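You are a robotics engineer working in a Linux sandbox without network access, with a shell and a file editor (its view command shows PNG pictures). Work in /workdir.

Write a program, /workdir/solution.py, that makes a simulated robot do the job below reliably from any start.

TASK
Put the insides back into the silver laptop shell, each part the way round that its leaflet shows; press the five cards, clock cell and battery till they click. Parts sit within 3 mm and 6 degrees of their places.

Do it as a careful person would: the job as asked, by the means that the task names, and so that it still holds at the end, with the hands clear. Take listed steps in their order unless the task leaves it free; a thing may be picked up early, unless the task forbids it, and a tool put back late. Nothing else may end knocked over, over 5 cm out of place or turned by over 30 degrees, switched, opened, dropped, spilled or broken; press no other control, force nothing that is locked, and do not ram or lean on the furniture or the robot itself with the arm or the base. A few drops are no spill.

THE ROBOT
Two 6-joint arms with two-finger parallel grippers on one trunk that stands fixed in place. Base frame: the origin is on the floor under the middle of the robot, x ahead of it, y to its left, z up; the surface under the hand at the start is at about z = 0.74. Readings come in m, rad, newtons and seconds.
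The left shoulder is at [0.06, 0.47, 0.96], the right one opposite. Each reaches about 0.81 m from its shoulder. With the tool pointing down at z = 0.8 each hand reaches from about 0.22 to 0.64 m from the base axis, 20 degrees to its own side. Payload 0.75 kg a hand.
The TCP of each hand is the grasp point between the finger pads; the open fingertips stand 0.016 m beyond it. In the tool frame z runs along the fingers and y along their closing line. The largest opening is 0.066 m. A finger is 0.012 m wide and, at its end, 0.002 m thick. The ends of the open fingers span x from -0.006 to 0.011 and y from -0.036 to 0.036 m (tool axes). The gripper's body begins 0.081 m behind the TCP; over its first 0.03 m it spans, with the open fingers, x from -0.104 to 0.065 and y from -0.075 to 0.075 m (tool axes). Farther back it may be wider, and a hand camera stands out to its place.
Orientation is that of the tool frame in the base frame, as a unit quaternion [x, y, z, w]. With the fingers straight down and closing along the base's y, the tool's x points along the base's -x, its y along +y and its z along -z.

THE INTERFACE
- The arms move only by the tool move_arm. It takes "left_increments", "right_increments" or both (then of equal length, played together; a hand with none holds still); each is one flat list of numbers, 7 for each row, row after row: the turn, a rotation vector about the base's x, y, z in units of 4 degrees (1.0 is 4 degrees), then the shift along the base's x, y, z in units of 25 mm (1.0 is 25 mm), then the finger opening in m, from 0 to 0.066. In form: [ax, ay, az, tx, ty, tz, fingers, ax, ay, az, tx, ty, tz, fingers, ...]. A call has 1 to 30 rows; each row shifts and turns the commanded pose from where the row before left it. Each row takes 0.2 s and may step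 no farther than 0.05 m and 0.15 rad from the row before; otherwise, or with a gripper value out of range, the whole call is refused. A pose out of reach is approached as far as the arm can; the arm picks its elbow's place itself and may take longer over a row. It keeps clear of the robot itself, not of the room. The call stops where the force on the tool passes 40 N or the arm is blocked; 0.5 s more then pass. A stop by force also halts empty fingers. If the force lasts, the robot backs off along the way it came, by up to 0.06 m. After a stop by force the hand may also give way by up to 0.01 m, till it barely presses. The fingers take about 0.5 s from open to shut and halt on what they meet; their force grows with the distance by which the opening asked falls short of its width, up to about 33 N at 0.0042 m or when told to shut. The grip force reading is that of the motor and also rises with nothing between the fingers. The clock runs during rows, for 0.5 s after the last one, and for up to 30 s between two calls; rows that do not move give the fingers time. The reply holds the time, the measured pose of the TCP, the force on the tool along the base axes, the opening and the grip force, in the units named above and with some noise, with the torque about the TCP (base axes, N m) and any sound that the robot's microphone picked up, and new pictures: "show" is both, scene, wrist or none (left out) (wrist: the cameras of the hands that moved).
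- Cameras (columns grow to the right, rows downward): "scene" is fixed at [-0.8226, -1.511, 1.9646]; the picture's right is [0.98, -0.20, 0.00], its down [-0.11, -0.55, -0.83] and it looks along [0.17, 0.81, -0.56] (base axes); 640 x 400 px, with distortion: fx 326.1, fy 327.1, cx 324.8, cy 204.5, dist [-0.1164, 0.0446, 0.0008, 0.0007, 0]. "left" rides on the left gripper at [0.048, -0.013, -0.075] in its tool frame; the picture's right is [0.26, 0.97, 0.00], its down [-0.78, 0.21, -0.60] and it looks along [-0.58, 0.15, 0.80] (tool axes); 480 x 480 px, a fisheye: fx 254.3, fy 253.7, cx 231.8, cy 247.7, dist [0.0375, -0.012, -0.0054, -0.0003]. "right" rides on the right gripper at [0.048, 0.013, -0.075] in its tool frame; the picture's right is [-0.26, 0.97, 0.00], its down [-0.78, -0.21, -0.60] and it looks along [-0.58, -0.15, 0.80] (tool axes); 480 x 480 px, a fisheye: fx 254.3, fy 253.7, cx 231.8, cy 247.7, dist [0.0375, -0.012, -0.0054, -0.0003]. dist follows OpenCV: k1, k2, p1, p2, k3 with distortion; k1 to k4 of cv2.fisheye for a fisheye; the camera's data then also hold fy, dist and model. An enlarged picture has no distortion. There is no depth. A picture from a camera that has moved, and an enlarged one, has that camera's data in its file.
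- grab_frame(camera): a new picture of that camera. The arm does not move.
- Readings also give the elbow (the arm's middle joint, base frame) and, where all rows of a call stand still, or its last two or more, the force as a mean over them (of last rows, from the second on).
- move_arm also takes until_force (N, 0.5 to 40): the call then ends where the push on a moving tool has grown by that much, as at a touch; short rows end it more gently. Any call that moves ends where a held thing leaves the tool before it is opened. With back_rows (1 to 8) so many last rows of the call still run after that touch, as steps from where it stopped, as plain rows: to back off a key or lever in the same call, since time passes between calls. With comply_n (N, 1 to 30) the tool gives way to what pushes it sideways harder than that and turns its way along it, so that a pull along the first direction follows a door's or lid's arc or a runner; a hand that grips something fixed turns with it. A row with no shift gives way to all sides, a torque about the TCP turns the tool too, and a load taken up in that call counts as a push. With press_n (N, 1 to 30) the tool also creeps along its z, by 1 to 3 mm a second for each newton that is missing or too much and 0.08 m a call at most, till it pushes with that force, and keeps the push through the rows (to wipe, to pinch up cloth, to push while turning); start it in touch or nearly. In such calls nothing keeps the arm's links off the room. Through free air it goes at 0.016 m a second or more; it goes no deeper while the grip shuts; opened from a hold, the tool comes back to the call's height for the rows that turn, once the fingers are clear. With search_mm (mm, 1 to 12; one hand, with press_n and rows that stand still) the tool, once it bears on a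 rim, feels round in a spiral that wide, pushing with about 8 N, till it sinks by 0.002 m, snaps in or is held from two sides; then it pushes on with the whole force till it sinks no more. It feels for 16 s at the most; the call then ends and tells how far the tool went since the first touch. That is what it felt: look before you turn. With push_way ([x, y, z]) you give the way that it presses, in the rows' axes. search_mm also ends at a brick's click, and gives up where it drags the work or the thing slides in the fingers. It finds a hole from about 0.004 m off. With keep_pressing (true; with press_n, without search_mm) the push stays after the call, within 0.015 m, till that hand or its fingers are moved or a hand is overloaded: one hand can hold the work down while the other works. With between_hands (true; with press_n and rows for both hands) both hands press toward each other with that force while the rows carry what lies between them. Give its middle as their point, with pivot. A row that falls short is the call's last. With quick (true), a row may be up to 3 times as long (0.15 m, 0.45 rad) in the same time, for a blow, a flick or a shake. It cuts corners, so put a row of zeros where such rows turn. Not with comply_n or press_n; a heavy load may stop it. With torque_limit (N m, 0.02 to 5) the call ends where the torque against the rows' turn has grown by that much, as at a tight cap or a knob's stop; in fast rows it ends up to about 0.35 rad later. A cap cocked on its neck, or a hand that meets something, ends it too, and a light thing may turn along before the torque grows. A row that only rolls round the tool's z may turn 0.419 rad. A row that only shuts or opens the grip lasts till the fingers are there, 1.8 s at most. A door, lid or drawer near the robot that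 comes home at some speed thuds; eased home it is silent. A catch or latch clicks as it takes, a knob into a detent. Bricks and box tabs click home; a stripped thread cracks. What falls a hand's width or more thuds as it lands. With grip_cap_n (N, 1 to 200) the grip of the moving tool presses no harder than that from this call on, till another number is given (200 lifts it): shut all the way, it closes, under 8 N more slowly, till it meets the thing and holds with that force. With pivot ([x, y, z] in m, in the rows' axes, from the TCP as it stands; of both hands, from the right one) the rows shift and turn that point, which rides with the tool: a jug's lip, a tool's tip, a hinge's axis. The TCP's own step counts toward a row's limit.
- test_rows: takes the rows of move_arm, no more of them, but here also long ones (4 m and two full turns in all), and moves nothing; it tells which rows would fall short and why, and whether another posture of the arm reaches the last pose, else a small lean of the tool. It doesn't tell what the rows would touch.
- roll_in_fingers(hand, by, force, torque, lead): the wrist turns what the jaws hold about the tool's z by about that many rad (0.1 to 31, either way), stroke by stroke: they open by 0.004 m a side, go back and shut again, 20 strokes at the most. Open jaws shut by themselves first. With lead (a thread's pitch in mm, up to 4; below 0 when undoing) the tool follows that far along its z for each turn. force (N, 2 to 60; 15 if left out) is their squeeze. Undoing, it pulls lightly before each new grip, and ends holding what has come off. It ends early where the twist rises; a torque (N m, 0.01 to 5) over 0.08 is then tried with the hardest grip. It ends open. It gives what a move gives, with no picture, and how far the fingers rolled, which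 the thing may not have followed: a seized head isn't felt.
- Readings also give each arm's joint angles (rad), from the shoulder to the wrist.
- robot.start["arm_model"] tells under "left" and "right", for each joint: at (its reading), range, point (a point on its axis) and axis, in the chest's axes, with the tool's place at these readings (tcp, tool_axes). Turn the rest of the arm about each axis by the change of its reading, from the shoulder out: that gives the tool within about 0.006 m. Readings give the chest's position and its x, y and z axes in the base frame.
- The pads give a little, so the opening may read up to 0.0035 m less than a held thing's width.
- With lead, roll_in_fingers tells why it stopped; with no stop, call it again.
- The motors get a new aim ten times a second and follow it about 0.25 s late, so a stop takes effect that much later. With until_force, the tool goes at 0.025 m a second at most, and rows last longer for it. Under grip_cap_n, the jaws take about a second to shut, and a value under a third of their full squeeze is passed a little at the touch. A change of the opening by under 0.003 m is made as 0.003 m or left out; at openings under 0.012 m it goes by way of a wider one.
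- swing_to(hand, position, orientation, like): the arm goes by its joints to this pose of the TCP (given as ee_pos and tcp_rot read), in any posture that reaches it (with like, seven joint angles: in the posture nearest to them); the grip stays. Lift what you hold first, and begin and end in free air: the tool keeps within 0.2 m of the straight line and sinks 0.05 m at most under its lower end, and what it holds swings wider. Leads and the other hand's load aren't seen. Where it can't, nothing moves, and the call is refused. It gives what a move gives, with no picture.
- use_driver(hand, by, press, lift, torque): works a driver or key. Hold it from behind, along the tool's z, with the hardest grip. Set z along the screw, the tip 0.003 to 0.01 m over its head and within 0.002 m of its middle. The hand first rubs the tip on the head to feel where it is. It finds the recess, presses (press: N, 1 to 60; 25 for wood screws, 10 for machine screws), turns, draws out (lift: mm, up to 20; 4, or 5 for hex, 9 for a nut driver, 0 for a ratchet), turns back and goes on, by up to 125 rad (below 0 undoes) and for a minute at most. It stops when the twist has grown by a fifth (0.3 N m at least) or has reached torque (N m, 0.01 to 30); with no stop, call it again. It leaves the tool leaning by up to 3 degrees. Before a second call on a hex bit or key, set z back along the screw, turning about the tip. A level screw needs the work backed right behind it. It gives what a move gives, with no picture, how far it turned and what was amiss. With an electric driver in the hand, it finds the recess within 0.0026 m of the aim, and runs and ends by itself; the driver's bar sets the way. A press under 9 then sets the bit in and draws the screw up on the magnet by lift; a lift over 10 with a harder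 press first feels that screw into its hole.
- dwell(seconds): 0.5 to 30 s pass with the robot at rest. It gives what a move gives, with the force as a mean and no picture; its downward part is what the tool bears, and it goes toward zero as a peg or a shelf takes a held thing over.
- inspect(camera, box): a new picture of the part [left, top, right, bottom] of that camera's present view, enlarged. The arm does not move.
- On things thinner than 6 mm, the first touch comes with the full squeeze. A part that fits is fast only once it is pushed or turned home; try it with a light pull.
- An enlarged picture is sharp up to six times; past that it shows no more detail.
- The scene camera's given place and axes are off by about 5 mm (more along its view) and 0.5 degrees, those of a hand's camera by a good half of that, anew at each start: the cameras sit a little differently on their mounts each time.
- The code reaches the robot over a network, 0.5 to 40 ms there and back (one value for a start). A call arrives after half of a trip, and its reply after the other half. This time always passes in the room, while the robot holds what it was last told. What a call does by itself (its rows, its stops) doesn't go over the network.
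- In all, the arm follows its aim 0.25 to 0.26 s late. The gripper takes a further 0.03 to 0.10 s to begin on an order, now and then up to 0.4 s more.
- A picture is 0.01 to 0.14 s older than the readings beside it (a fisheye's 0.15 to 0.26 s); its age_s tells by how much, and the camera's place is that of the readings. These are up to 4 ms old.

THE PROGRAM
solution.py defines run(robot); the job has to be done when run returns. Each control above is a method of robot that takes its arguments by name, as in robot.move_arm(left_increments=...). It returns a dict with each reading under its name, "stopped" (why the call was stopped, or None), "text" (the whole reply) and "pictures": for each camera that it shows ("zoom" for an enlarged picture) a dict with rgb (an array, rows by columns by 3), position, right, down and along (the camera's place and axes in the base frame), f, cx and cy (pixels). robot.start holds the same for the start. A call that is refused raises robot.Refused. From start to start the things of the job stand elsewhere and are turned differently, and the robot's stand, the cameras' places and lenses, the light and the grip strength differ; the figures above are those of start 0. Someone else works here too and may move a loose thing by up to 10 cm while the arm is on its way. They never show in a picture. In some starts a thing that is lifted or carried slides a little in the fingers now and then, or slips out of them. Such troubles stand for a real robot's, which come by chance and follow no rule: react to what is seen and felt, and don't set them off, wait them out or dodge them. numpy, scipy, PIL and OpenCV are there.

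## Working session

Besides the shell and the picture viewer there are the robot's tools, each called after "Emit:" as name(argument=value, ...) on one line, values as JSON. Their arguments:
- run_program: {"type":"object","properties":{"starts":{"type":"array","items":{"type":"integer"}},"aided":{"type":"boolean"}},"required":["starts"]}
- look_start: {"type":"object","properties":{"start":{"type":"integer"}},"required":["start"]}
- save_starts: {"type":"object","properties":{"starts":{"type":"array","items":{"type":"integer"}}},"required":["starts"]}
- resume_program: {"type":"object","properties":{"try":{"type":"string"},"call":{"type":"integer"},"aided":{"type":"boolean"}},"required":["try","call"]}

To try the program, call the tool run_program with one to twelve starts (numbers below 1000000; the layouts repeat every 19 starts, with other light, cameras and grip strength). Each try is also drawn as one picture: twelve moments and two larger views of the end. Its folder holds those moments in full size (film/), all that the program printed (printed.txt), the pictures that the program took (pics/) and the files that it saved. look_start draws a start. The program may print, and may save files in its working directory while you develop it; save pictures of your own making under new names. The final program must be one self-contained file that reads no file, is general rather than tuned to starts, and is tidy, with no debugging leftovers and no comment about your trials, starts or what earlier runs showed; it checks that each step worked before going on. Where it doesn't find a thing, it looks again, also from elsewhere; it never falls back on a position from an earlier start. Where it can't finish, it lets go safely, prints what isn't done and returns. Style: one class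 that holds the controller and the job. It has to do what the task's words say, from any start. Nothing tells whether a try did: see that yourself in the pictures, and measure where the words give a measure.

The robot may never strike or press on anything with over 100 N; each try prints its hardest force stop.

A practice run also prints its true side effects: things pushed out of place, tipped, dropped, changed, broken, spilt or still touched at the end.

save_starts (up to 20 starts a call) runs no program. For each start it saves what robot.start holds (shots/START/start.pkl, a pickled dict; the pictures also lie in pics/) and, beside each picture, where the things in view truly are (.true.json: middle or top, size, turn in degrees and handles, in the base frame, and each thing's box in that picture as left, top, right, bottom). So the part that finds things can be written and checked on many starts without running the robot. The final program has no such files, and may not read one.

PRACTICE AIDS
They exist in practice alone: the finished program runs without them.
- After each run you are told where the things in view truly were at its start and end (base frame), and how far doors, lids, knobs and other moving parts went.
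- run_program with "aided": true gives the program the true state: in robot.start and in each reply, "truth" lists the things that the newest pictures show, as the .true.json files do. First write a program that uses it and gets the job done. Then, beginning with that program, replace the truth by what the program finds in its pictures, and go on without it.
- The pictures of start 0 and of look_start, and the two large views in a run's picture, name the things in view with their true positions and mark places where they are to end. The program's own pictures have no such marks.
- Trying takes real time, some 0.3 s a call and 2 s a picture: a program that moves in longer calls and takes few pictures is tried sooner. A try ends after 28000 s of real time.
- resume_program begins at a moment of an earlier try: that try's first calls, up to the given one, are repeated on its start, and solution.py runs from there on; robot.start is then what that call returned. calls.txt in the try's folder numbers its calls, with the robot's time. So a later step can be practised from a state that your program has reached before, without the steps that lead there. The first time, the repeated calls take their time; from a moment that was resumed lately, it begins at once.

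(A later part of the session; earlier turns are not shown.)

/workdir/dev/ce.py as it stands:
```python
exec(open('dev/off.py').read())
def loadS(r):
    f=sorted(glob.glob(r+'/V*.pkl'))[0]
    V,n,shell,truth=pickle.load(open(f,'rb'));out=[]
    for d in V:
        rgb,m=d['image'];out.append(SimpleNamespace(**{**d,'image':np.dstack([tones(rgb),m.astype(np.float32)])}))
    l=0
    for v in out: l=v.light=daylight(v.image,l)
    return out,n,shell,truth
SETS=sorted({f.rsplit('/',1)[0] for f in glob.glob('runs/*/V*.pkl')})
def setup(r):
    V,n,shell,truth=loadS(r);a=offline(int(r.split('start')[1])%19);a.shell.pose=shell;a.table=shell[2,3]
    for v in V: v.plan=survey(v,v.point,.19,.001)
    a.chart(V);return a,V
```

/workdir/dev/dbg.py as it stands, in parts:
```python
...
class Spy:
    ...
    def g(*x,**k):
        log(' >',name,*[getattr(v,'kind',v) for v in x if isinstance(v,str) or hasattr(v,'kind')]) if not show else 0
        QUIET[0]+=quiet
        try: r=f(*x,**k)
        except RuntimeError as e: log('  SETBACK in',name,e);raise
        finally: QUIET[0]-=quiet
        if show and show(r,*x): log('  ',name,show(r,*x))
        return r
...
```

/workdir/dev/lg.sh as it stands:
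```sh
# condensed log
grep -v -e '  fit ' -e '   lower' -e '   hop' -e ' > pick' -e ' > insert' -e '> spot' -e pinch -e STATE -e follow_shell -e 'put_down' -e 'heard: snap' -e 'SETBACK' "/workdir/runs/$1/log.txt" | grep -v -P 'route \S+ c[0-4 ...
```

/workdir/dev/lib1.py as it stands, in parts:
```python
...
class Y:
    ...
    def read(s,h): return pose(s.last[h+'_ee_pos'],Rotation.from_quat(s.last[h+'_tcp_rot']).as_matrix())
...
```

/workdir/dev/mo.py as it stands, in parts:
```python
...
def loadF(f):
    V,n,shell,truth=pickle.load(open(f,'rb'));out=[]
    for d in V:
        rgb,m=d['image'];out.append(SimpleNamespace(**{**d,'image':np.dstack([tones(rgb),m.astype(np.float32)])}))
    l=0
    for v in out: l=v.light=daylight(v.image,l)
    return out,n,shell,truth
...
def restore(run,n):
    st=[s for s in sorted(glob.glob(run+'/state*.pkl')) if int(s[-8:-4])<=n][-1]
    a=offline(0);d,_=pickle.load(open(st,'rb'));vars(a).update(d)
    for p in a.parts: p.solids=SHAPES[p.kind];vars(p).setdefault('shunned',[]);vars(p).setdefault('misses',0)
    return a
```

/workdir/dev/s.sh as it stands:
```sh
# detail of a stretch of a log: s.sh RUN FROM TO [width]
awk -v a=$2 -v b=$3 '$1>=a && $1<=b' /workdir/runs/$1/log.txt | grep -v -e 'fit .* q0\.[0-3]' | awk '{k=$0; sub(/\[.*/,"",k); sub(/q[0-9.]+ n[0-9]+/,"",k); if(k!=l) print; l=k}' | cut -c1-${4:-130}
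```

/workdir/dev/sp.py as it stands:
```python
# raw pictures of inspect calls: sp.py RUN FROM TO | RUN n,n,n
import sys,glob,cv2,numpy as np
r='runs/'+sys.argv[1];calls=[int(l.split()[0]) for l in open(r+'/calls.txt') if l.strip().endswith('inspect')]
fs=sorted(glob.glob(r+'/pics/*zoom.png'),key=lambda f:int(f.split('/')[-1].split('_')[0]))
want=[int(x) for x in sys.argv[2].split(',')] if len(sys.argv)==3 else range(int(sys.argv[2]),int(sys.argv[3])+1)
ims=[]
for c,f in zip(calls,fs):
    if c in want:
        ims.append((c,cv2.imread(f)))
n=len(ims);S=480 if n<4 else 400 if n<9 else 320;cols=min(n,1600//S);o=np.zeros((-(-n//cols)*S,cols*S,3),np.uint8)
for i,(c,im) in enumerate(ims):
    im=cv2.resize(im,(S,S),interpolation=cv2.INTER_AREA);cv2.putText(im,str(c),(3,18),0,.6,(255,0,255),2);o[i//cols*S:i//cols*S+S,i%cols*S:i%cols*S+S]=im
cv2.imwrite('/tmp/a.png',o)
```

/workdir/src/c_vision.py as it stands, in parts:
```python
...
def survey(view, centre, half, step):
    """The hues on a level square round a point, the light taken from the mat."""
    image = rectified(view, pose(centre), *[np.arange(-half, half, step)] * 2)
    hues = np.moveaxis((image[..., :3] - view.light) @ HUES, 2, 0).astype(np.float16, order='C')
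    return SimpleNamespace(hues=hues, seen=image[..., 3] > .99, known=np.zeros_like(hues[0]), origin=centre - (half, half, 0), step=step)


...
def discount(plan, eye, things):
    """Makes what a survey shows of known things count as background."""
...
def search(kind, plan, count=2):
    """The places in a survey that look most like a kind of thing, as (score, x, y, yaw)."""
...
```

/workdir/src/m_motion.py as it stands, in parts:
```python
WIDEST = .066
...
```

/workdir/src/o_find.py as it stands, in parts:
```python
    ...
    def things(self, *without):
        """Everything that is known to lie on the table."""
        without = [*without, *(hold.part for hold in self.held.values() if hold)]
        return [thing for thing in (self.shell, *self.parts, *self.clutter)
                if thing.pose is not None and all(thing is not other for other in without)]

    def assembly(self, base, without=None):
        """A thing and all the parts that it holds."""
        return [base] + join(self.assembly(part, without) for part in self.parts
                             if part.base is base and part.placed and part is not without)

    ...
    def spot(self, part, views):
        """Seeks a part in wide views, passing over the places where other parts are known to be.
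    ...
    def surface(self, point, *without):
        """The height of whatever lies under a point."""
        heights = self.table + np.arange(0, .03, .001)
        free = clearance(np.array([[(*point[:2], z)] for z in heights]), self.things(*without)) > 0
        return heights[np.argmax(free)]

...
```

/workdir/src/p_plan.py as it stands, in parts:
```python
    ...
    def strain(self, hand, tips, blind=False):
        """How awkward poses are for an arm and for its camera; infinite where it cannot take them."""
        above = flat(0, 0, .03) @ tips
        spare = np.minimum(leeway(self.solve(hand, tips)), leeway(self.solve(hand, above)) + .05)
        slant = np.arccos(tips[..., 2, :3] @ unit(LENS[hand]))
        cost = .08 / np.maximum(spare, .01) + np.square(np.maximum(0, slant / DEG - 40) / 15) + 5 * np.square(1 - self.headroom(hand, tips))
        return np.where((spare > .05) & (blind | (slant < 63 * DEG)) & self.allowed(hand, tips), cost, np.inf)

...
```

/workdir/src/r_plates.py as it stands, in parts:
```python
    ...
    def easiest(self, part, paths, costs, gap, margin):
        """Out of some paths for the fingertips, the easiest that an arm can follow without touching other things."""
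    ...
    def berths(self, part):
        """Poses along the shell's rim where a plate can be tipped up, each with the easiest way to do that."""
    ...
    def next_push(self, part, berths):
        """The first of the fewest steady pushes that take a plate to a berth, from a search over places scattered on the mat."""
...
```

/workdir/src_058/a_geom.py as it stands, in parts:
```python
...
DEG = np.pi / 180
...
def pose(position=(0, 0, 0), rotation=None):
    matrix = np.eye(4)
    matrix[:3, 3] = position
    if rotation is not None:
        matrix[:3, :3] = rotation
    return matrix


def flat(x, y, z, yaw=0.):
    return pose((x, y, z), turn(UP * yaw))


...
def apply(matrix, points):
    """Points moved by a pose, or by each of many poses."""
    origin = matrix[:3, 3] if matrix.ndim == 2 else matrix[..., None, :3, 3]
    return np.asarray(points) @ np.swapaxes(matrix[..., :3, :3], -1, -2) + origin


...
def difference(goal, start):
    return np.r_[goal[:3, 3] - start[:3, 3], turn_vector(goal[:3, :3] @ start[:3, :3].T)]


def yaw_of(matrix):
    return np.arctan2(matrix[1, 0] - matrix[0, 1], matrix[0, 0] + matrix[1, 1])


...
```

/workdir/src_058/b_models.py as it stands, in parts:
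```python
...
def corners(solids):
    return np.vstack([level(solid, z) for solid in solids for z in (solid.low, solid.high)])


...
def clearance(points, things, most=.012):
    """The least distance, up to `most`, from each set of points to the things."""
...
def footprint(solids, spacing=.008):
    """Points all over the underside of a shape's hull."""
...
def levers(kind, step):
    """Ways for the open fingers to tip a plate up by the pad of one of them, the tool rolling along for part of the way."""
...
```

```bash
cd /workdir; grep -n -e 'pipe' runs/059_start27/log.txt | cut -c1-200; bash dev/s.sh 059_start27 196 262 150
```

```text
6:80  > spot pipe
127:253 STATE pipe t=481 cpu=46
129:255    route pipe c1.0 left w8 tip[-10.1  28.   10. ] lean6 
130:255  > pick pipe
131:258      fit pipe q0.74 n273 [0.5 -0.4 0.1 | -0.1 0.6 0.5] z-5.6
132:258      fit pipe q0.76 n276 [-2.0 -0.6 -0.2 | -0.2 0.5 0.4] z-5.9
133:258      fit pipe q0.74 n269 [3.1 -0.4 0.2 | -0.1 0.5 0.5] z-5.5
134:258      fit pipe q0.73 n266 [0.5 -3.3 0.1 | -0.0 0.5 0.6] z-5.6
135:258      fit pipe q0.73 n274 [0.5 2.3 0.1 | -0.2 0.5 0.5] z-5.5
138:263      fit pipe q0.78 n231 [1.5 0.1 1.3 | 0.0 2.6 0.7] z10.1
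139:263    route pipe c4.0 left w8 tip[-9.7 28.   8.3] lean3 RELAY [392.3 259.1 -0.1 | -0.0 -0.0 -87.1] 
141:265      fit pipe q0.91 n271 [0.4 0.2 0.3 | -0.0 -0.8 -0.0] z28.9
143:282 STATE pipe t=533 cpu=51
145:284    route pipe c0.8 left w8 tip[-10.   28.    9.5] lean0 
146:284  > pick pipe
147:287      fit pipe q0.88 n481 [-0.9 -0.8 0.9 | 0.4 0.9 0.4] z-5.4
154:295 STATE pipe t=556 cpu=51
155:297    examine pipe True q0.89 [392.9 259.3 -5.7 | 2.0 2.9 -89.7] [([0.396, 0.254, 0.743], -90.0, 5)]
157:297    route pipe c0.8 left w8 tip[-10.   28.    9.5] lean0 
158:297  > pick pipe
159:300      fit pipe q0.84 n247 [0.9 -0.5 -0.2 | -0.1 0.5 0.1] z-6.0
162:306      fit pipe q0.85 n184 [0.9 0.5 1.5 | -1.3 1.3 0.7] z12.4
163:306    route pipe c0.7 left w8 tip[-9.2 27.3  9.5] lean-2 
165:308      fit pipe q0.54 n107 [4.8 -0.3 -2.1 | 0.0 0.9 0.2] z31.4
166:308      fit pipe q0.56 n107 [2.1 -0.3 -2.4 | 0.0 0.6 0.2] z31.1
167:308      fit pipe q0.55 n99 [2.9 -0.4 -0.9 | 0.0 -1.4 0.2] z32.6
168:308      fit pipe q0.15 n47 [4.0 -0.0 0.2 | 0.0 2.5 0.1] z33.7
169:308      fit pipe q0.24 n73 [2.7 0.4 3.2 | -0.0 4.9 -0.2] z36.6
170:308      fit pipe q0.44 n117 [3.8 -0.4 0.0 | 0.0 -0.2 0.2] z30.2
171:308      fit pipe q0.61 n151 [-0.5 -0.3 -1.2 | 0.0 2.9 0.1] z31.2
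172:308      fit pipe q0.60 n202 [-1.1 -0.5 -1.8 | 0.0 -0.8 0.1] z28.2
173:308      fit pipe q0.53 n135 [-0.3 -0.1 -1.0 | 0.0 1.7 0.0] z32.5
177:339      fit pipe q0.87 n411 [-1.1 1.1 1.1 | -1.5 -4.5 -0.7] z-738.9
178:339      fit pipe q0.88 n403 [-1.0 0.1 4.0 | -1.9 -3.7 -0.8] z-739.0
180:341      fit pipe q0.81 n835 [-1.2 1.3 2.0 | -0.6 -5.3 -0.5] z-738.0
181:341      fit pipe q0.80 n880 [0.0 0.1 0.9 | 0.7 -1.0 0.1] z-737.9
182:341    inspect pipe True [-1.2 1.3 2.1 | -0.8 -5.5 -0.7][-1.2 1.3 0.0 | 0.0 0.0 -0.7]
633:1054      fit pipe q0.80 n448 [-0.5 0.6 0.8 | -1.5 -3.3 -0.7] z-739.2
634:1054      fit pipe q0.79 n444 [0.7 -0.6 0.8 | -1.5 -3.5 -0.1] z-739.2
636:1056      fit pipe q0.73 n961 [-0.7 0.9 2.1 | -1.0 -4.7 -0.5] z-737.9
637:1056      fit pipe q0.73 n993 [-0.1 0.1 1.4 | 0.2 -1.4 0.1] z-737.8
638:1056      fit pipe q0.74 n997 [-3.6 0.2 1.5 | 0.3 -1.5 0.1] z-737.8
639:1056      fit pipe q0.73 n993 [3.4 0.1 1.4 | 0.1 -1.4 0.1] z-737.8
640:1056      fit pipe q0.73 n993 [-0.1 -3.3 1.4 | 0.4 -1.4 0.1] z-737.9
641:1056      fit pipe q0.74 n994 [-0.1 3.6 1.5 | -0.0 -1.4 0.1] z-737.7
642:1056    inspect pipe True [-0.7 0.7 2.3 | -1.5 -4.8 -0.5][-0.7 0.8 0.0 | 0.0 -0.0 -0.5]
893:1253      fit pipe q0.79 n460 [-0.7 0.5 0.8 | -1.9 -3.3 -0.4] z-739.2
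894:1253      fit pipe q0.79 n458 [0.1 -0.2 0.8 | -1.8 -3.3 0.1] z-739.2
896:1255      fit pipe q0.74 n864 [-0.8 0.7 1.7 | -0.9 -4.2 -0.4] z-738.3
897:1255      fit pipe q0.73 n853 [-0.1 -0.0 1.2 | 0.4 -1.2 -0.0] z-738.0
898:1255      fit pipe q0.73 n853 [-3.5 0.0 1.1 | 0.4 -1.5 -0.1] z-738.1
899:1255      fit pipe q0.74 n864 [3.4 0.0 1.1 | 0.6 -1.4 -0.1] z-738.1
900:1255      fit pipe q0.72 n841 [-0.1 -3.4 1.0 | 0.5 -1.4 -0.1] z-738.2
901:1255      fit pipe q0.73 n854 [-0.0 3.4 1.1 | 0.0 -1.3 -0.0] z-738.1
902:1255    inspect pipe True [-0.8 0.5 1.9 | -1.8 -4.6 -0.4][-0.8 0.7 0.0 | -0.0 -0.0 -0.4]
196    pinch gap 25.5 F 33.2
198      fit board q0.88 n419 [0.0 0.3 -0.2 | -0.0 -0.2 -0.2] z16.1
198    route board c0.3 left w26 tip[-0.3 -0.3  6.7] lean12 
198  > insert left
202      fit board q0.90 n469 [-0.2 0.0 -0.1 | 0.0 0.0 0.0] z32.2
203      fit ? q0.91 n141 [0.2 -0.1 -0.4 | -0.1 -0.2 -0.1] z-0.5
214    lower h 0.0 miss [-0.4 -0.4 -0.  -0.6] bear 6.3/4.6
219      fit ? q0.90 n376 [0.2 0.8 -0.2 | -0.1 -0.1 0.1] z-0.3
219      fit board q0.97 n676 [-0.1 0.1 -0.3 | 0.2 -0.6 0.1] z-740.3
219    inspect board True [-0.1 0.2 -0.3 | 0.1 -0.8 0.1][-0.1 0.2 0.0 | -0.0 0.0 0.1]
219 STATE chip t=412 cpu=44
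221   at [531.9 -466.8 13.6 | 0.2 -0.1 3.9] ([0.528, -0.47, 0.755], 3.0, 0)
221    route chip c1.3 right w35 tip[-0.   2.5  0.9] lean18 
221  > pick chip
223      fit chip q0.91 n568 [-0.2 -0.1 0.0 | 0.5 -0.2 0.0] z13.6
226    lower h -1.6 miss [ 2.2 -0.   1.6 -2.5] bear 3.1/5.1
227    hop miss [-0.4  0.2 -0.2  0.6]
227    lower h 0.2 miss [-0.4  0.2 -0.2  0.6] bear 1.5/5.1
228    pinch gap 34.3 F 10.2
230      fit chip q0.84 n495 [0.1 -0.6 0.0 | 0.5 -0.6 -0.0] z31.2
230    route chip c0.7 right w35 tip[-0.1  2.6  1.9] lean18 
230  > insert right
235      fit chip q0.89 n470 [-0.0 0.1 0.0 | -0.7 0.0 0.0] z40.2
236      fit ? q0.92 n292 [0.7 -1.3 -1.0 | 0.1 0.0 -0.0] z6.7
244    lower h -0.1 miss [-0.1 -0.4  0.1  1. ] bear 5.9/5.2
249      fit ? q0.93 n406 [-0.3 0.0 -0.9 | 0.0 0.0 -0.0] z6.8
249      fit chip q0.80 n191 [-0.3 0.2 0.1 | 0.8 -0.3 -0.1] z-739.9
253      fit ? q0.89 n371 [-0.9 0.7 -0.7 | -0.1 -0.1 0.1] z7.0
253      fit chip q0.84 n553 [-0.3 0.2 -0.5 | -0.1 -1.5 -0.3] z-740.5
253    inspect chip True [-0.3 0.2 -0.5 | -0.1 -1.3 -0.3][-0.3 0.2 0.0 | 0.0 0.0 -0.3]
253 STATE pipe t=481 cpu=46
255   at [568.7 263.5 -5.7 | 0.6 -0.5 -163.2] ([0.571, 0.258, 0.745], -164.0, 3)
255    route pipe c1.0 left w8 tip[-10.1  28.   10. ] lean6 
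255  > pick pipe
258      fit pipe q0.74 n273 [0.5 -0.4 0.1 | -0.1 0.6 0.5] z-5.6
260    lower h -0.7 miss [ 1.9 -0.4  0.7 -1. ] bear 2.9/5.2
261    pinch gap 7.5 F 25.8
```

View /workdir/runs/059_start27/film.png

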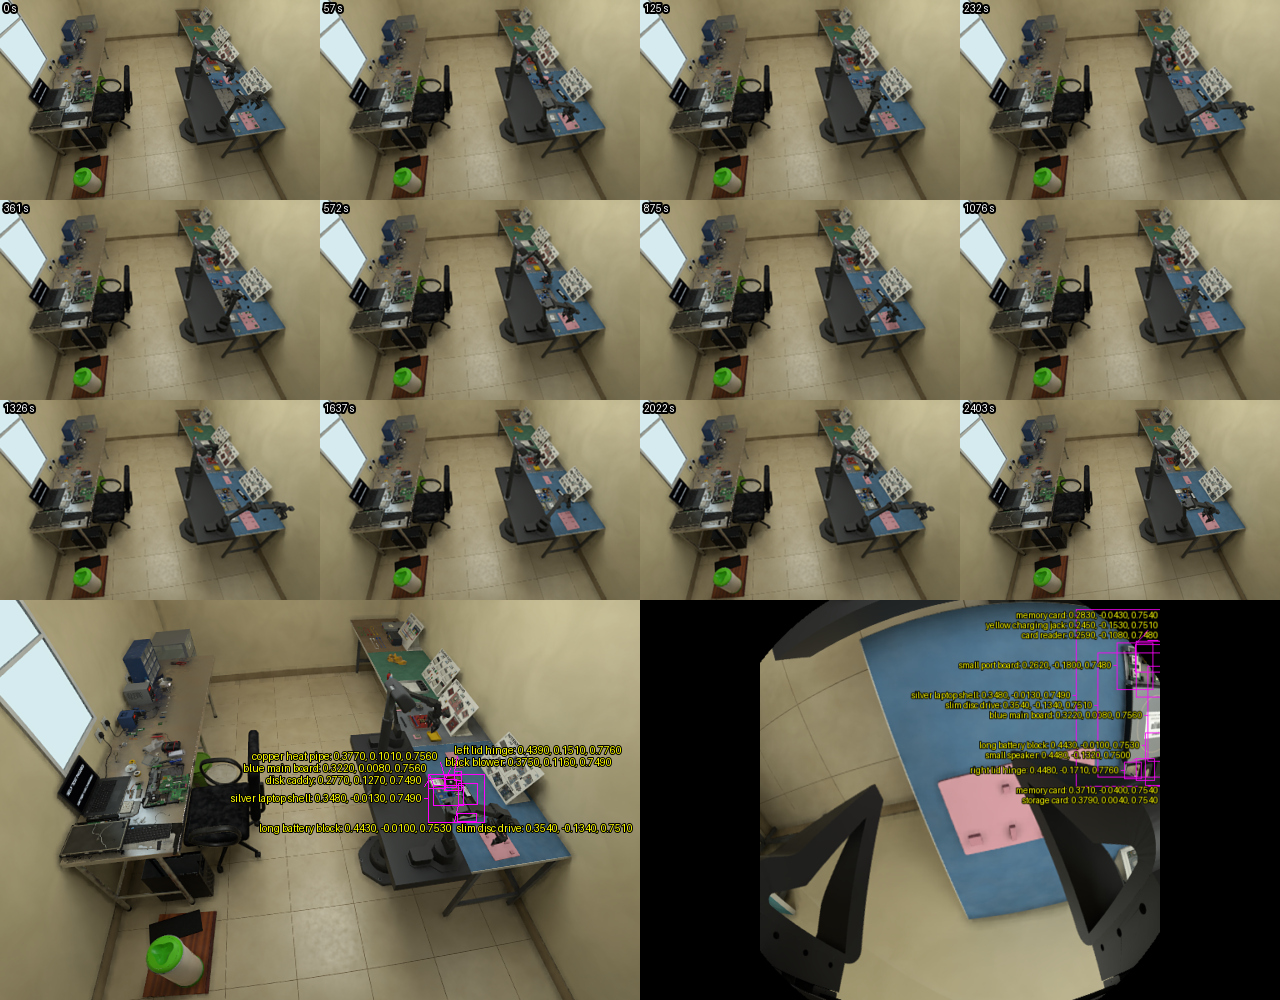

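```bash
cd /workdir; bash dev/s.sh 059_start38 345 450 170; echo ...; bash dev/lg.sh 059_start38 150 | awk '$1>=905' | head -60
```

```text
348    lower h 1.3 miss [-0.2 -0.5 -1.3 -1.5] bear 5.8/5.3
353      fit ? q0.88 n343 [0.8 -0.5 -0.9 | -0.0 -0.1 -0.3] z7.3
353      fit memory q0.83 n366 [-0.3 0.0 1.6 | -0.4 -0.2 0.1] z-738.4
353    inspect memory True [-0.3 0.0 1.5 | -0.6 -0.1 0.1][-0.3 0.0 0.0 | -0.0 0.0 0.1]
358    TEXT heard: snap
359    press memory True
359 STATE memory t=695 cpu=67
361   at [657.9 -282.7 13.1 | -0.5 -0.4 95.3] ([0.389, 0.052, 0.754], 96.0, 0)
361    route memory c8.8 right w30 tip[-0.  -1.7  1.2] lean18 RELAY [332.2 0.7 4.4 | 0.0 0.0 -174.0] 
361  > pick memory
364      fit memory q1.00 n693 [0.2 0.6 0.1 | -0.0 -0.0 0.0] z13.2
367    lower h -1.2 miss [0.2 0.8 1.2 4.1] bear 2.9/5.4
368    hop miss [0.5 1.6 0.  2.6]
368    lower h -0.0 miss [0.5 1.6 0.  2.6] bear 1.1/5.4
369    pinch gap 29.4 F 10.6
371      fit memory q0.98 n649 [0.5 -0.2 -0.1 | -0.1 0.6 -0.0] z29.8
371    route memory c8.2 right w30 tip[-0.5 -1.4  1.9] lean18 RELAY [332.2 0.7 4.4 | 0.0 0.0 -174.0] 
371  > put_down right
374    STOPPED stopped in row 12 (right hand): the held thing left the tool; the commanded pose is now the measured one
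374   SETBACK in put_down it slipped out of the fingers
374 LETGO RuntimeError: it slipped out of the fingers
374  > follow_shell
377      fit ? q0.87 n798 [-0.3 -1.3 -0.2 | 0.1 -0.2 0.1] z0.2
377 STATE memory t=754 cpu=75
379    examine memory False q0.12 [367.1 -23.0 4.6 | -0.2 0.3 -152.0] [([0.389, 0.052, 0.754], 96.0, 0)]
381    examine fallen memory False q0.12 [354.7 -28.9 8.5 | -1.0 -0.4 -150.7] [([0.389, 0.052, 0.754], 96.0, 0)]
384  > spot memory
384  > spot fallen memory
386  > spot memory
386  > spot fallen memory
386  > sweep
422  > spot battery
422  > spot drive
422  > spot caddy
422  > spot memory
422  > spot reader
422  > spot port
422  > spot hinge
422  > spot storage
422  > spot speaker
422  > spot radio
422  > spot modem
422  > spot cell
422  > spot memory
422  > spot fallen memory
422   SETBACK in locate it was not found
422 LETGO RuntimeError: it was not found
422  > follow_shell
424      fit ? q0.83 n778 [0.1 0.1 -0.6 | 0.1 -0.1 -0.0] z-0.1
424 STATE cell t=844 cpu=99
426   at [572.6 -354.6 14.4 | 0.0 -0.0 0.0]
426    route cell c1.5 right w20 tip[1.5 2.7 2.8] lean30 
426  > pick cell
428      fit cell q1.00 n176 [-0.2 -0.0 -0.5 | -0.0 -0.0 0.0] z13.9
431    lower h -0.1 miss [ 0.4 -0.3  0.1 -1.5] bear 3.1/5.7
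432    pinch gap 18.9 F 8.5
434      fit cell q1.00 n106 [-0.3 0.2 -0.1 | 0.3 -0.4 0.0] z32.3
434    route cell c0.9 right w20 tip[2.  2.8 3.4] lean30 
434  > insert right
439      fit cell q0.91 n97 [-0.1 0.1 0.2 | 0.2 0.1 0.0] z41.3
440      fit ? q0.89 n165 [-0.1 0.8 -0.8 | -0.1 0.0 -0.1] z7.5
447    lower h 0.8 miss [-0.7 -0.9 -0.8 -3.3] bear 6.3/5.6
450    STOPPED stopped in row 3 (right hand): the held thing left the tool; the commanded pose is now the measured one
...
907    inspect caddy False [-3.0 0.1 3.8 | -0.6 6.3 -1.2][-3.0 0.1 3.8 | -0.6 6.3 -1.2]
909   at [503.2 -113.7 8.0 | -5.3 4.2 94.8] ([0.492, -0.116, 0.752], 95.0, 6)
909  > nudge caddy
916    shove right 6.0 to [502.6 -107.8 8.0 | -5.3 4.2 94.8]
918    inspect caddy True [-0.6 0.4 -1.2 | -1.1 2.3 -0.2][-0.6 0.4 -0.0 | -0.0 0.0 -0.2]
920   at [403.2 -255.3 -0.3 | 0.3 -0.4 90.5] ([0.39, -0.257, 0.747], -90.0, 0)
920  > make_room drive
922   at [627.2 -98.4 0.9 | 0.3 0.3 -65.9] ([0.588, 0.287, 0.746], -88.0, 0) ([0.616, -0.101, 0.746], -66.0, 0)
922    route speaker c6.4 right w24 tip[-0.   0.7  6.9] lean36 RELAY [650.2 -133.1 0.5 | 0.0 -0.0 -54.1] 
931    route speaker c5.3 right w24 tip[0.4 0.7 7.5] lean36 RELAY [650.2 -133.1 0.5 | 0.0 -0.0 -54.1] 
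957   at [403.3 -255.3 -0.2 | 0.1 -0.3 90.6] ([0.39, -0.257, 0.747], -90.0, 0)
957  > make_room drive
959   at [652.1 -131.4 -0.1 | 1.2 0.2 -54.5] ([0.588, 0.287, 0.746], -88.0, 0) ([0.64, -0.136, 0.746], -54.0, 0)
959    route speaker c6.9 right w24 tip[-0.   0.6  6.5] lean30 RELAY [650.2 -133.1 0.5 | 0.0 -0.0 -54.1] 
967    route speaker c5.6 right w24 tip[0.4 0.  7.4] lean30 RELAY [650.2 -133.1 0.5 | 0.0 -0.0 -54.1] 
984   at [403.1 -255.1 -0.3 | 0.1 -0.2 90.6] ([0.39, -0.257, 0.747], -90.0, 0)
984  > make_room drive
986   at [651.3 -131.8 -1.4 | 0.9 0.3 -54.0] ([0.588, 0.287, 0.746], -88.0, 0) ([0.639, -0.136, 0.746], -54.0, 0)
986    route speaker c6.8 right w24 tip[-0.   0.6  6.5] lean30 RELAY [650.2 -133.1 0.5 | 0.0 -0.0 -54.1] 
994    route speaker c5.6 right w24 tip[0.2 0.7 7.8] lean30 RELAY [650.2 -133.1 0.5 | 0.0 -0.0 -54.1] 
1022   at [402.9 -255.7 -0.5 | -0.1 -0.2 90.6] ([0.39, -0.257, 0.747], -90.0, 0)
1022  > make_room drive
1024   at [651.6 -131.3 -1.2 | -0.4 0.8 -54.1] ([0.588, 0.287, 0.746], -88.0, 0) ([0.639, -0.135, 0.746], -54.0, 0)
1024    route speaker c6.6 right w24 tip[-0.   1.2  8.9] lean36 RELAY [650.2 -133.1 0.5 | 0.0 -0.0 -54.1] 
1032    route speaker c5.3 right w24 tip[0.5 1.1 8.6] lean36 RELAY [650.2 -133.1 0.5 | 0.0 -0.0 -54.1] 
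1060   at [403.0 -255.3 -0.2 | 0.1 -0.2 90.5] ([0.39, -0.257, 0.747], -90.0, 0)
1060  > make_room drive
1062   at [652.4 -131.5 -0.3 | 0.7 0.1 -54.1] ([0.588, 0.287, 0.746], -88.0, 0) ([0.64, -0.136, 0.746], -54.0, 0)
1062    route speaker c6.9 right w24 tip[-0.   0.6  6.5] lean30 RELAY [650.2 -133.1 0.5 | 0.0 -0.0 -54.1] 
1070    route speaker c5.6 right w24 tip[0.4 0.2 7. ] lean30 RELAY [650.2 -133.1 0.5 | 0.0 -0.0 -54.1] 
1094   at [403.5 -255.2 -0.4 | -0.0 -0.2 90.6] ([0.39, -0.257, 0.747], -90.0, 0)
1094  > make_room drive
1096   at [652.0 -131.7 -0.3 | 0.8 0.3 -54.7] ([0.588, 0.287, 0.746], -88.0, 0) ([0.64, -0.135, 0.746], -55.0, 0)
1096    route speaker c7.0 right w24 tip[-0.   0.6  6.5] lean30 RELAY [650.2 -133.1 0.5 | 0.0 -0.0 -54.1] 
1104    route speaker c5.5 right w24 tip[0.3 0.1 7.9] lean30 RELAY [650.2 -133.1 0.5 | 0.0 -0.0 -54.1] 
1129   at [403.3 -255.2 -0.4 | 0.1 -0.3 90.5] ([0.39, -0.257, 0.747], -90.0, 0)
1129  > make_room drive
1131   at [652.5 -131.7 -0.3 | 1.2 0.5 -54.3] ([0.588, 0.287, 0.746], -88.0, 0) ([0.64, -0.136, 0.746], -54.0, 0)
1131    route speaker c6.8 right w24 tip[-0.   0.6  6.5] lean30 RELAY [650.2 -133.1 0.5 | 0.0 -0.0 -54.1] 
1141    route speaker c5.5 right w24 tip[0.5 1.4 7.5] lean30 RELAY [650.2 -133.1 0.5 | 0.0 -0.0 -54.1] 
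1167   at [403.4 -254.9 -0.4 | 0.0 -0.4 90.6] ([0.39, -0.257, 0.747], -90.0, 0)
1167  > make_room drive
1169   at [652.6 -131.8 -0.3 | 0.4 0.6 -54.1] ([0.588, 0.287, 0.746], -88.0, 0) ([0.64, -0.136, 0.746], -54.0, 0)
1169    route speaker c6.6 right w24 tip[-0.   1.2  8.9] lean36 RELAY [650.2 -133.1 0.5 | 0.0 -0.0 -54.1] 
1176    route speaker c5.4 right w24 tip[ 0.4 -0.7  9.7] lean35 RELAY [650.2 -133.1 0.5 | 0.0 -0.0 -54.1] 
1202   at [403.1 -255.4 -0.1 | 0.2 -0.3 90.6] ([0.39, -0.257, 0.747], -90.0, 0)
1202  > make_room drive
1204   at [651.7 -131.4 -0.0 | 0.2 -1.2 -54.2] ([0.588, 0.287, 0.746], -88.0, 0) ([0.639, -0.135, 0.746], -54.0, 0)
1204    route speaker c7.2 right w24 tip[-0.   0.6  6.5] lean30 RELAY [650.2 -133.1 0.5 | 0.0 -0.0 -54.1] 
1214    route speaker c5.8 right w24 tip[0.4 1.7 6.9] lean31 RELAY [650.2 -133.1 0.5 | 0.0 -0.0 -54.1] 
1235   at [402.8 -255.6 -0.5 | 0.1 -0.2 90.5] ([0.39, -0.257, 0.747], -90.0, 0)
1235  > make_room drive
1237   at [652.3 -130.9 -0.0 | 0.4 -1.0 -54.2] ([0.588, 0.287, 0.746], -88.0, 0) ([0.64, -0.135, 0.746], -54.0, 0)
1237    route speaker c7.1 right w24 tip[-0.   0.6  6.5] lean30 RELAY [650.2 -133.1 0.5 | 0.0 -0.0 -54.1] 
1249    route speaker c5.8 right w24 tip[0.4 0.7 5.6] lean30 RELAY [650.2 -133.1 0.5 | 0.0 -0.0 -54.1] 
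1272   at [403.2 -255.6 -0.6 | 0.1 -0.2 90.5] ([0.39, -0.257, 0.747], -90.0, 0)
1272  > make_room drive
1274   at [651.9 -132.1 0.2 | 0.5 -1.1 -54.0] ([0.588, 0.287, 0.746], -88.0, 0) ([0.639, -0.136, 0.746], -54.0, 0)
1274    route speaker c7.0 right w24 tip[-0.   0.6  6.5] lean30 RELAY [650.2 -133.1 0.5 | 0.0 -0.0 -54.1] 
1283    route speaker c5.7 right w24 tip[0.4 0.7 7.2] lean30 RELAY [650.2 -133.1 0.5 | 0.0 -0.0 -54.1] 
```

```bash
cd /workdir; python3 dev/mo.py runs/059_start38/V0080.pkl runs/059_start38/V0422.pkl 2>&1 | tail -3; ls runs/059_start38/V*
```

```text
    V,n,shell,truth=pickle.load(open(f,'rb'));out=[]
                                ~~~~^^^^^^^^
FileNotFoundError: [Errno 2] No such file or directory: 'runs/059_start38/V0080.pkl'
runs/059_start38/V0081.pkl
runs/059_start38/V0422.pkl
runs/059_start38/V0816.pkl
```

```bash
cd /workdir; python3 dev/mo.py runs/059_start38/V0422.pkl runs/059_start38/V0816.pkl; cp /tmp/a.png /tmp/b.png; python3 dev/sp.py 059_start38 375 386
```

```text
(no output)
```

View /tmp/b.png

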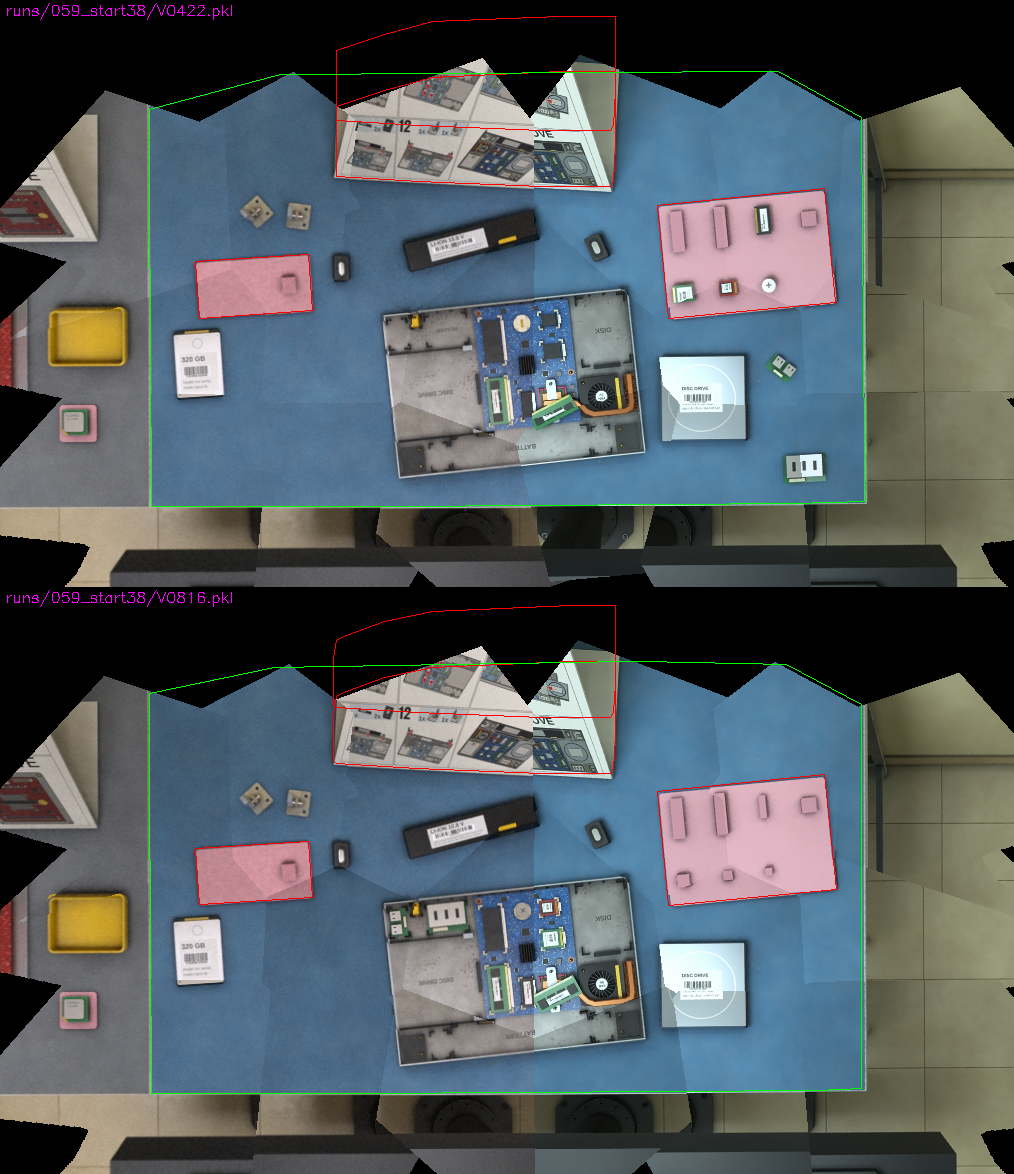

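View /tmp/a.png

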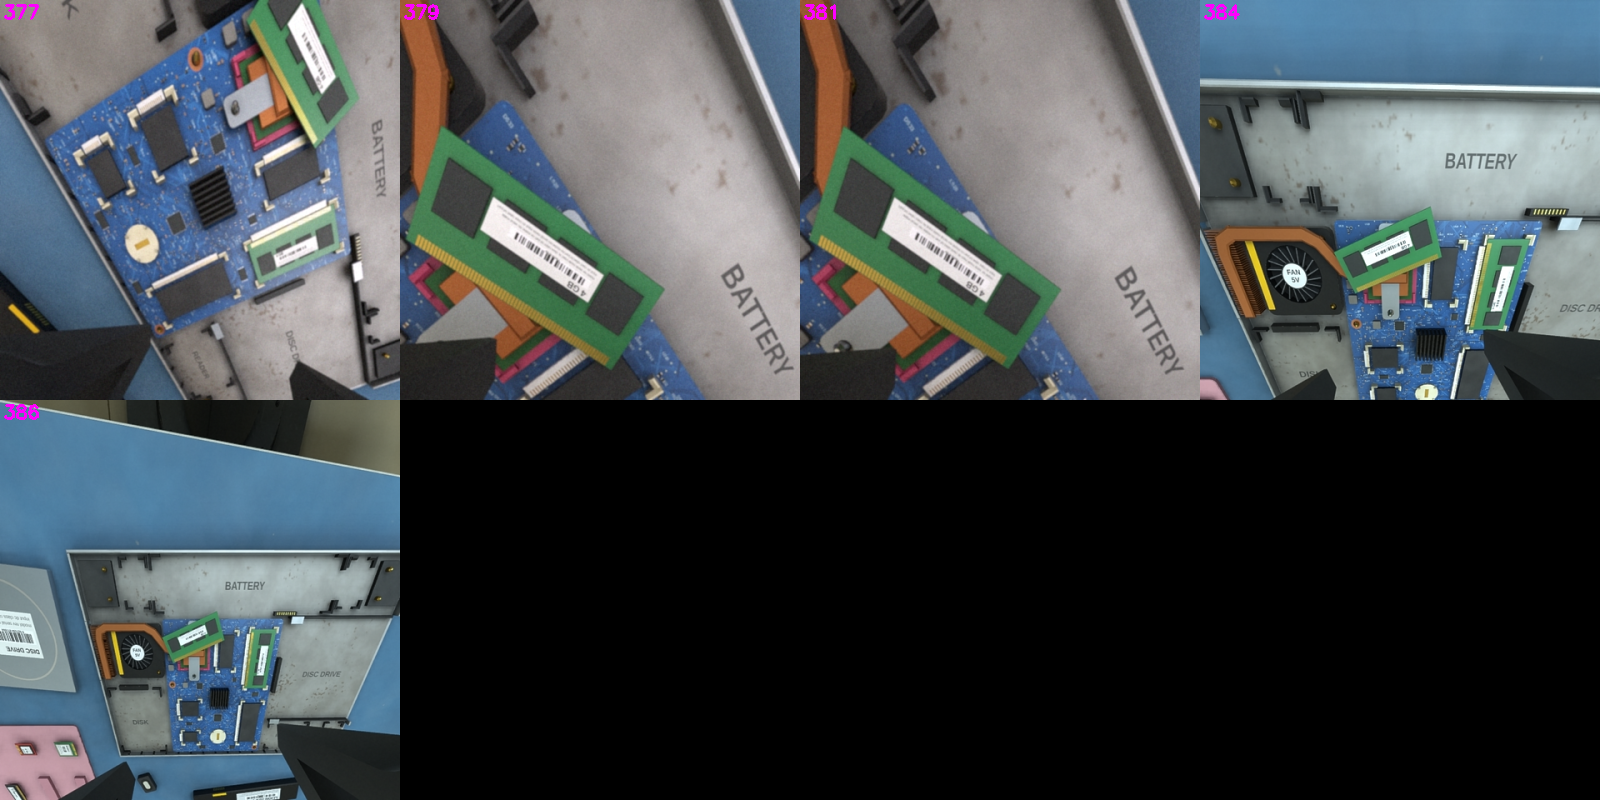

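```bash
cd /workdir; cat > /tmp/t1.py <<'EOF'
__name__='x';exec(open('dev/mo.py').read())
r='runs/059_start38';V,n,shell,truth=loadF(r+'/V0422.pkl');a=restore(r,422)
for v in V: v.plan=survey(v,v.point,.19,.001);discount(v.plan,v.camera[:3,3],a.assembly(a.shell)+a.bare)
p=[p for p in a.parts if p.kind=='memory' and not p.placed][0]
c=sorted([(*c,i) for i,v in enumerate(V) for c in search('memory',v.plan)],key=lambda c:-c[0])[:8]
for x in c: print(np.round(x,3),a.surface(np.array([x[1],x[2],0]),p))
rec=a.recognise
def rr(k,g,v,e,*m):
    f=rec(k,g,v,e,*m);print('   rec',np.round(g[:3,3],3),'q%.2f'%f.quality,f.count,np.round(difference(f.pose,g)*[1e3,1e3,1e3,57,57,57],1));return f
a.recognise=rr;print(a.spot(p,V))
a=restore(r,920);p=[p for p in a.parts if p.kind=='drive'][0];p.pose=flat(.4032,-.2553,a.table,90.5*DEG)
t=time.time();B=a.berths(p);print(len(B),time.time()-t)
for b in B: print(b.hand,np.round(b.place[:2,3],3),round(yaw_of(b.place)/DEG),round(b.cost,1))
print(a.next_push(p,B),time.time()-t)
EOF
python3 /tmp/t1.py
```

```text
[ 0.54  0.38 -0.03  3.59  0.  ] 0.758445178532157
[ 0.37  0.38 -0.03  3.59  1.  ] 0.758445178532157
[ 0.34  0.39 -0.04  3.59  9.  ] 0.758445178532157
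[ 0.28  0.4  -0.05  3.59  0.  ] 0.753445178532157
[ 0.28  0.66 -0.34  4.6   3.  ] 0.757445178532157
[ 0.27  0.45 -0.37  5.72  4.  ] 0.749445178532157
[ 0.27  0.29 -0.41  0.    5.  ] 0.751445178532157
[ 0.27  0.59  0.29  4.71 12.  ] 0.752445178532157
   rec [ 0.45 -0.37  0.75] q0.28 143 [-4.  -3.  -1.4  0.   0.  -2.5]
False
17 0.7052888870239258
left [0.28 0.26] -84 4.1
left [0.29 0.26] -84 3.3
left [0.3  0.26] -84 2.5
left [0.32 0.26] -84 1.7
left [0.33 0.27] -84 0.9
left [0.34 0.27] -84 0.3
left [0.35 0.27] -84 0.3
left [0.36 0.27] -84 0.3
left [0.38 0.27] -84 0.3
left [0.39 0.27] -84 0.3
left [0.4  0.27] -84 0.3
left [0.41 0.27] -84 0.3
left [0.42 0.28] -84 0.3
left [0.43 0.28] -84 0.3
left [0.45 0.28] -84 0.3
left [0.46 0.28] -84 0.4
left [0.47 0.28] -84 1.1
None 22.19764518737793
```

```bash
cd /workdir; cat > /tmp/t1.py <<'EOF'
__name__='x';exec(open('dev/mo.py').read())
r='runs/059_start38'
a=restore(r,920);p=[p for p in a.parts if p.kind=='drive'][0];p.pose=flat(.4032,-.2553,a.table,90.5*DEG)
for t in a.things(p): print(t.kind,np.round(t.pose[:3,3],3),getattr(t,'placed',''),np.round(apply(t.pose,corners(t.solids)).min(0),3),np.round(apply(t.pose,corners(t.solids)).max(0),3))
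paths,costs=levers('drive',15);paths=np.concatenate([flat(-.006,0,0)@paths[:,:1],paths],1)
for y in (-.06,0,.06):
    place=a.shell.pose@flat(-.185-.0644,y,0);print(place[:3,3],[(t.kind,clearance(apply(place,footprint(p.solids))[None],[t])[0]) for t in a.things(p,a.shell) if clearance(apply(place,footprint(p.solids))[None],[t])[0]<.012])
    print(np.isfinite(a.strain('right',place@paths)).all(1).sum(),a.easiest(p,place@paths,costs,WIDEST,.0015) is not None)
EOF
python3 /tmp/t1.py
```

```text
shell [0.42 0.02 0.74]  [ 0.28 -0.17  0.74] [0.56 0.22 0.76]
blower [ 0.41 -0.11  0.74] True [ 0.37 -0.14  0.74] [ 0.44 -0.07  0.75]
jack [0.52 0.17 0.74] True [0.51 0.16 0.74] [0.53 0.18 0.76]
board [0.45 0.   0.75] True [ 0.35 -0.08  0.75] [0.55 0.09 0.76]
chip [ 0.4  -0.04  0.75] True [ 0.38 -0.06  0.75] [ 0.42 -0.02  0.76]
pipe [ 0.4  -0.09  0.75] True [ 0.36 -0.16  0.75] [ 0.44 -0.02  0.76]
memory [0.4  0.05 0.75] True [0.36 0.03 0.75] [0.43 0.07 0.76]
cell [0.51 0.01 0.75] True [0.5  0.   0.75] [0.52 0.02 0.76]
modem [ 0.52 -0.03  0.75] True [ 0.51 -0.04  0.75] [ 0.53 -0.02  0.76]
radio [ 0.47 -0.04  0.75] True [ 0.46 -0.05  0.75] [ 0.49 -0.02  0.76]
storage [0.39 0.01 0.75] True [ 0.37 -0.01  0.75] [0.41 0.02 0.76]
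port [0.5  0.2  0.74] True [0.47 0.18 0.74] [0.52 0.21 0.75]
reader [0.51 0.12 0.74] True [0.48 0.09 0.74] [0.53 0.16 0.75]
caddy [ 0.5  -0.11  0.74] True [ 0.45 -0.15  0.74] [ 0.56 -0.07  0.75]
speaker [ 0.63 -0.1   0.74] False [ 0.61 -0.12  0.74] [ 0.65 -0.08  0.76]
speaker [0.6  0.29 0.74] False [0.58 0.28 0.74] [0.62 0.3  0.75]
battery [0.64 0.1  0.74] False [ 0.59 -0.01  0.74] [0.69 0.2  0.76]
hinge [0.68 0.35 0.74] False [0.66 0.33 0.74] [0.7  0.37 0.79]
hinge [0.68 0.42 0.74] False [0.66 0.39 0.74] [0.71 0.44 0.79]
pad [0.   0.   0.74]  [0.52 0.33 0.74] [0.62 0.51 0.75]
pad [0.   0.   0.74]  [ 0.52 -0.45  0.74] [ 0.72 -0.19  0.75]
leaflet [0.   0.   0.74]  [ 0.72 -0.12  0.74] [0.97 0.3  1.06]
[ 0.51 -0.22  0.74] [('pipe', np.float64(0.004187031613693382)), ('caddy', np.float64(0.006355040939439477)), ('pad', np.float64(-0.005497325868467346))]
3 True
[ 0.45 -0.22  0.74] [('pipe', np.float64(0.003538064138981639)), ('caddy', np.float64(0.006538454513463715)), ('pad', np.float64(0.010436566214519105))]
7 True
[ 0.39 -0.23  0.74] [('pipe', np.float64(0.0035678084467592464))]
9 True
```

```bash
cd /workdir; bash dev/lg.sh 059_start26 150 | awk '$1>=600 && $1<=760'; python3 dev/mo.py $(ls runs/059_start26/V* | sed -n '2p;3p')
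```

```text
634   at [377.9 513.2 -1.2 | -0.5 0.0 6.2] ([0.383, 0.509, 0.745], 6.0, 0)
640    shove left 176.9 to [326.8 345.6 -1.2 | -0.5 0.3 -43.8]
642   at [323.1 344.7 -0.8 | -0.6 0.2 -44.3] ([0.327, 0.342, 0.745], -45.0, 0)
648    shove left 99.9 to [365.3 262.6 -0.8 | -0.5 0.5 -89.3]
650   at [359.6 265.3 -0.8 | -0.4 0.5 -89.1] ([0.363, 0.262, 0.745], -90.0, 0)
650  > stand_up caddy
662   at [360.5 227.3 -0.3 | -0.0 0.0 -89.5] ([0.364, 0.224, 0.775], 90.0, 90)
662    route upright caddy c0.4 left w9 tip[-0.  -0.1 48.5] lean6 
675    route upright caddy c0.2 left w9 tip[-0.5 -1.7 48.9] lean6 
690  > lay_down left
695    inspect caddy True [0.5 -0.0 1.1 | -0.4 1.1 0.0][0.5 -0.0 0.0 | -0.0 -0.0 -0.0]
697   at [274.7 -219.9 -1.6 | 0.1 0.1 -179.1] ([0.275, -0.223, 0.747], 1.0, 0)
702 LETGO RuntimeError: the fingers met something beside it
706   at [274.6 -219.9 -1.8 | 0.1 0.1 -179.1] ([0.275, -0.223, 0.747], 1.0, 0)
711    shove right 76.1 to [275.0 -291.6 -1.8 | -0.1 -0.1 163.1]
713   at [279.5 -286.8 -1.5 | -0.1 0.0 167.2] ([0.28, -0.29, 0.747], -13.0, 0)
719    shove right 34.5 to [308.4 -292.6 -1.5 | -0.1 0.0 154.9]
721   at [305.5 -295.1 -1.3 | -0.2 0.0 155.6] ([0.306, -0.298, 0.747], -25.0, 0)
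726    shove right 59.1 to [277.9 -335.5 -1.3 | -0.1 0.1 131.5]
728   at [276.7 -333.2 -1.3 | -0.1 -0.0 132.4] ([0.277, -0.336, 0.747], -48.0, 0)
733    shove right 33.6 to [262.1 -306.6 -1.3 | -0.1 0.0 124.3]
735   at [259.0 -308.0 -1.5 | -0.0 -0.0 124.5] ([0.259, -0.311, 0.747], -56.0, 0)
740    shove right 15.3 to [256.8 -293.4 -1.5 | -0.0 -0.0 123.1]
742   at [251.1 -294.5 -1.6 | -0.1 0.0 123.3] ([0.251, -0.297, 0.747], -57.0, 0)
747    shove right 39.6 to [223.8 -313.3 -1.6 | -0.1 0.0 107.7]
749   at [221.1 -311.5 -1.6 | -0.3 0.0 108.0] ([0.222, -0.314, 0.747], -72.0, 0)
749  > make_room drive
749 LETGO RuntimeError: there is no way to bring it to its place
753   at [221.0 -311.3 -1.7 | -0.2 -0.1 108.0] ([0.222, -0.314, 0.747], -72.0, 0)
753  > make_room drive
753 LETGO RuntimeError: there is no way to bring it to its place
757   at [221.5 -311.7 -1.7 | -0.2 0.0 108.0] ([0.222, -0.314, 0.747], -72.0, 0)
757  > make_room drive
757 LETGO RuntimeError: there is no way to bring it to its place
```

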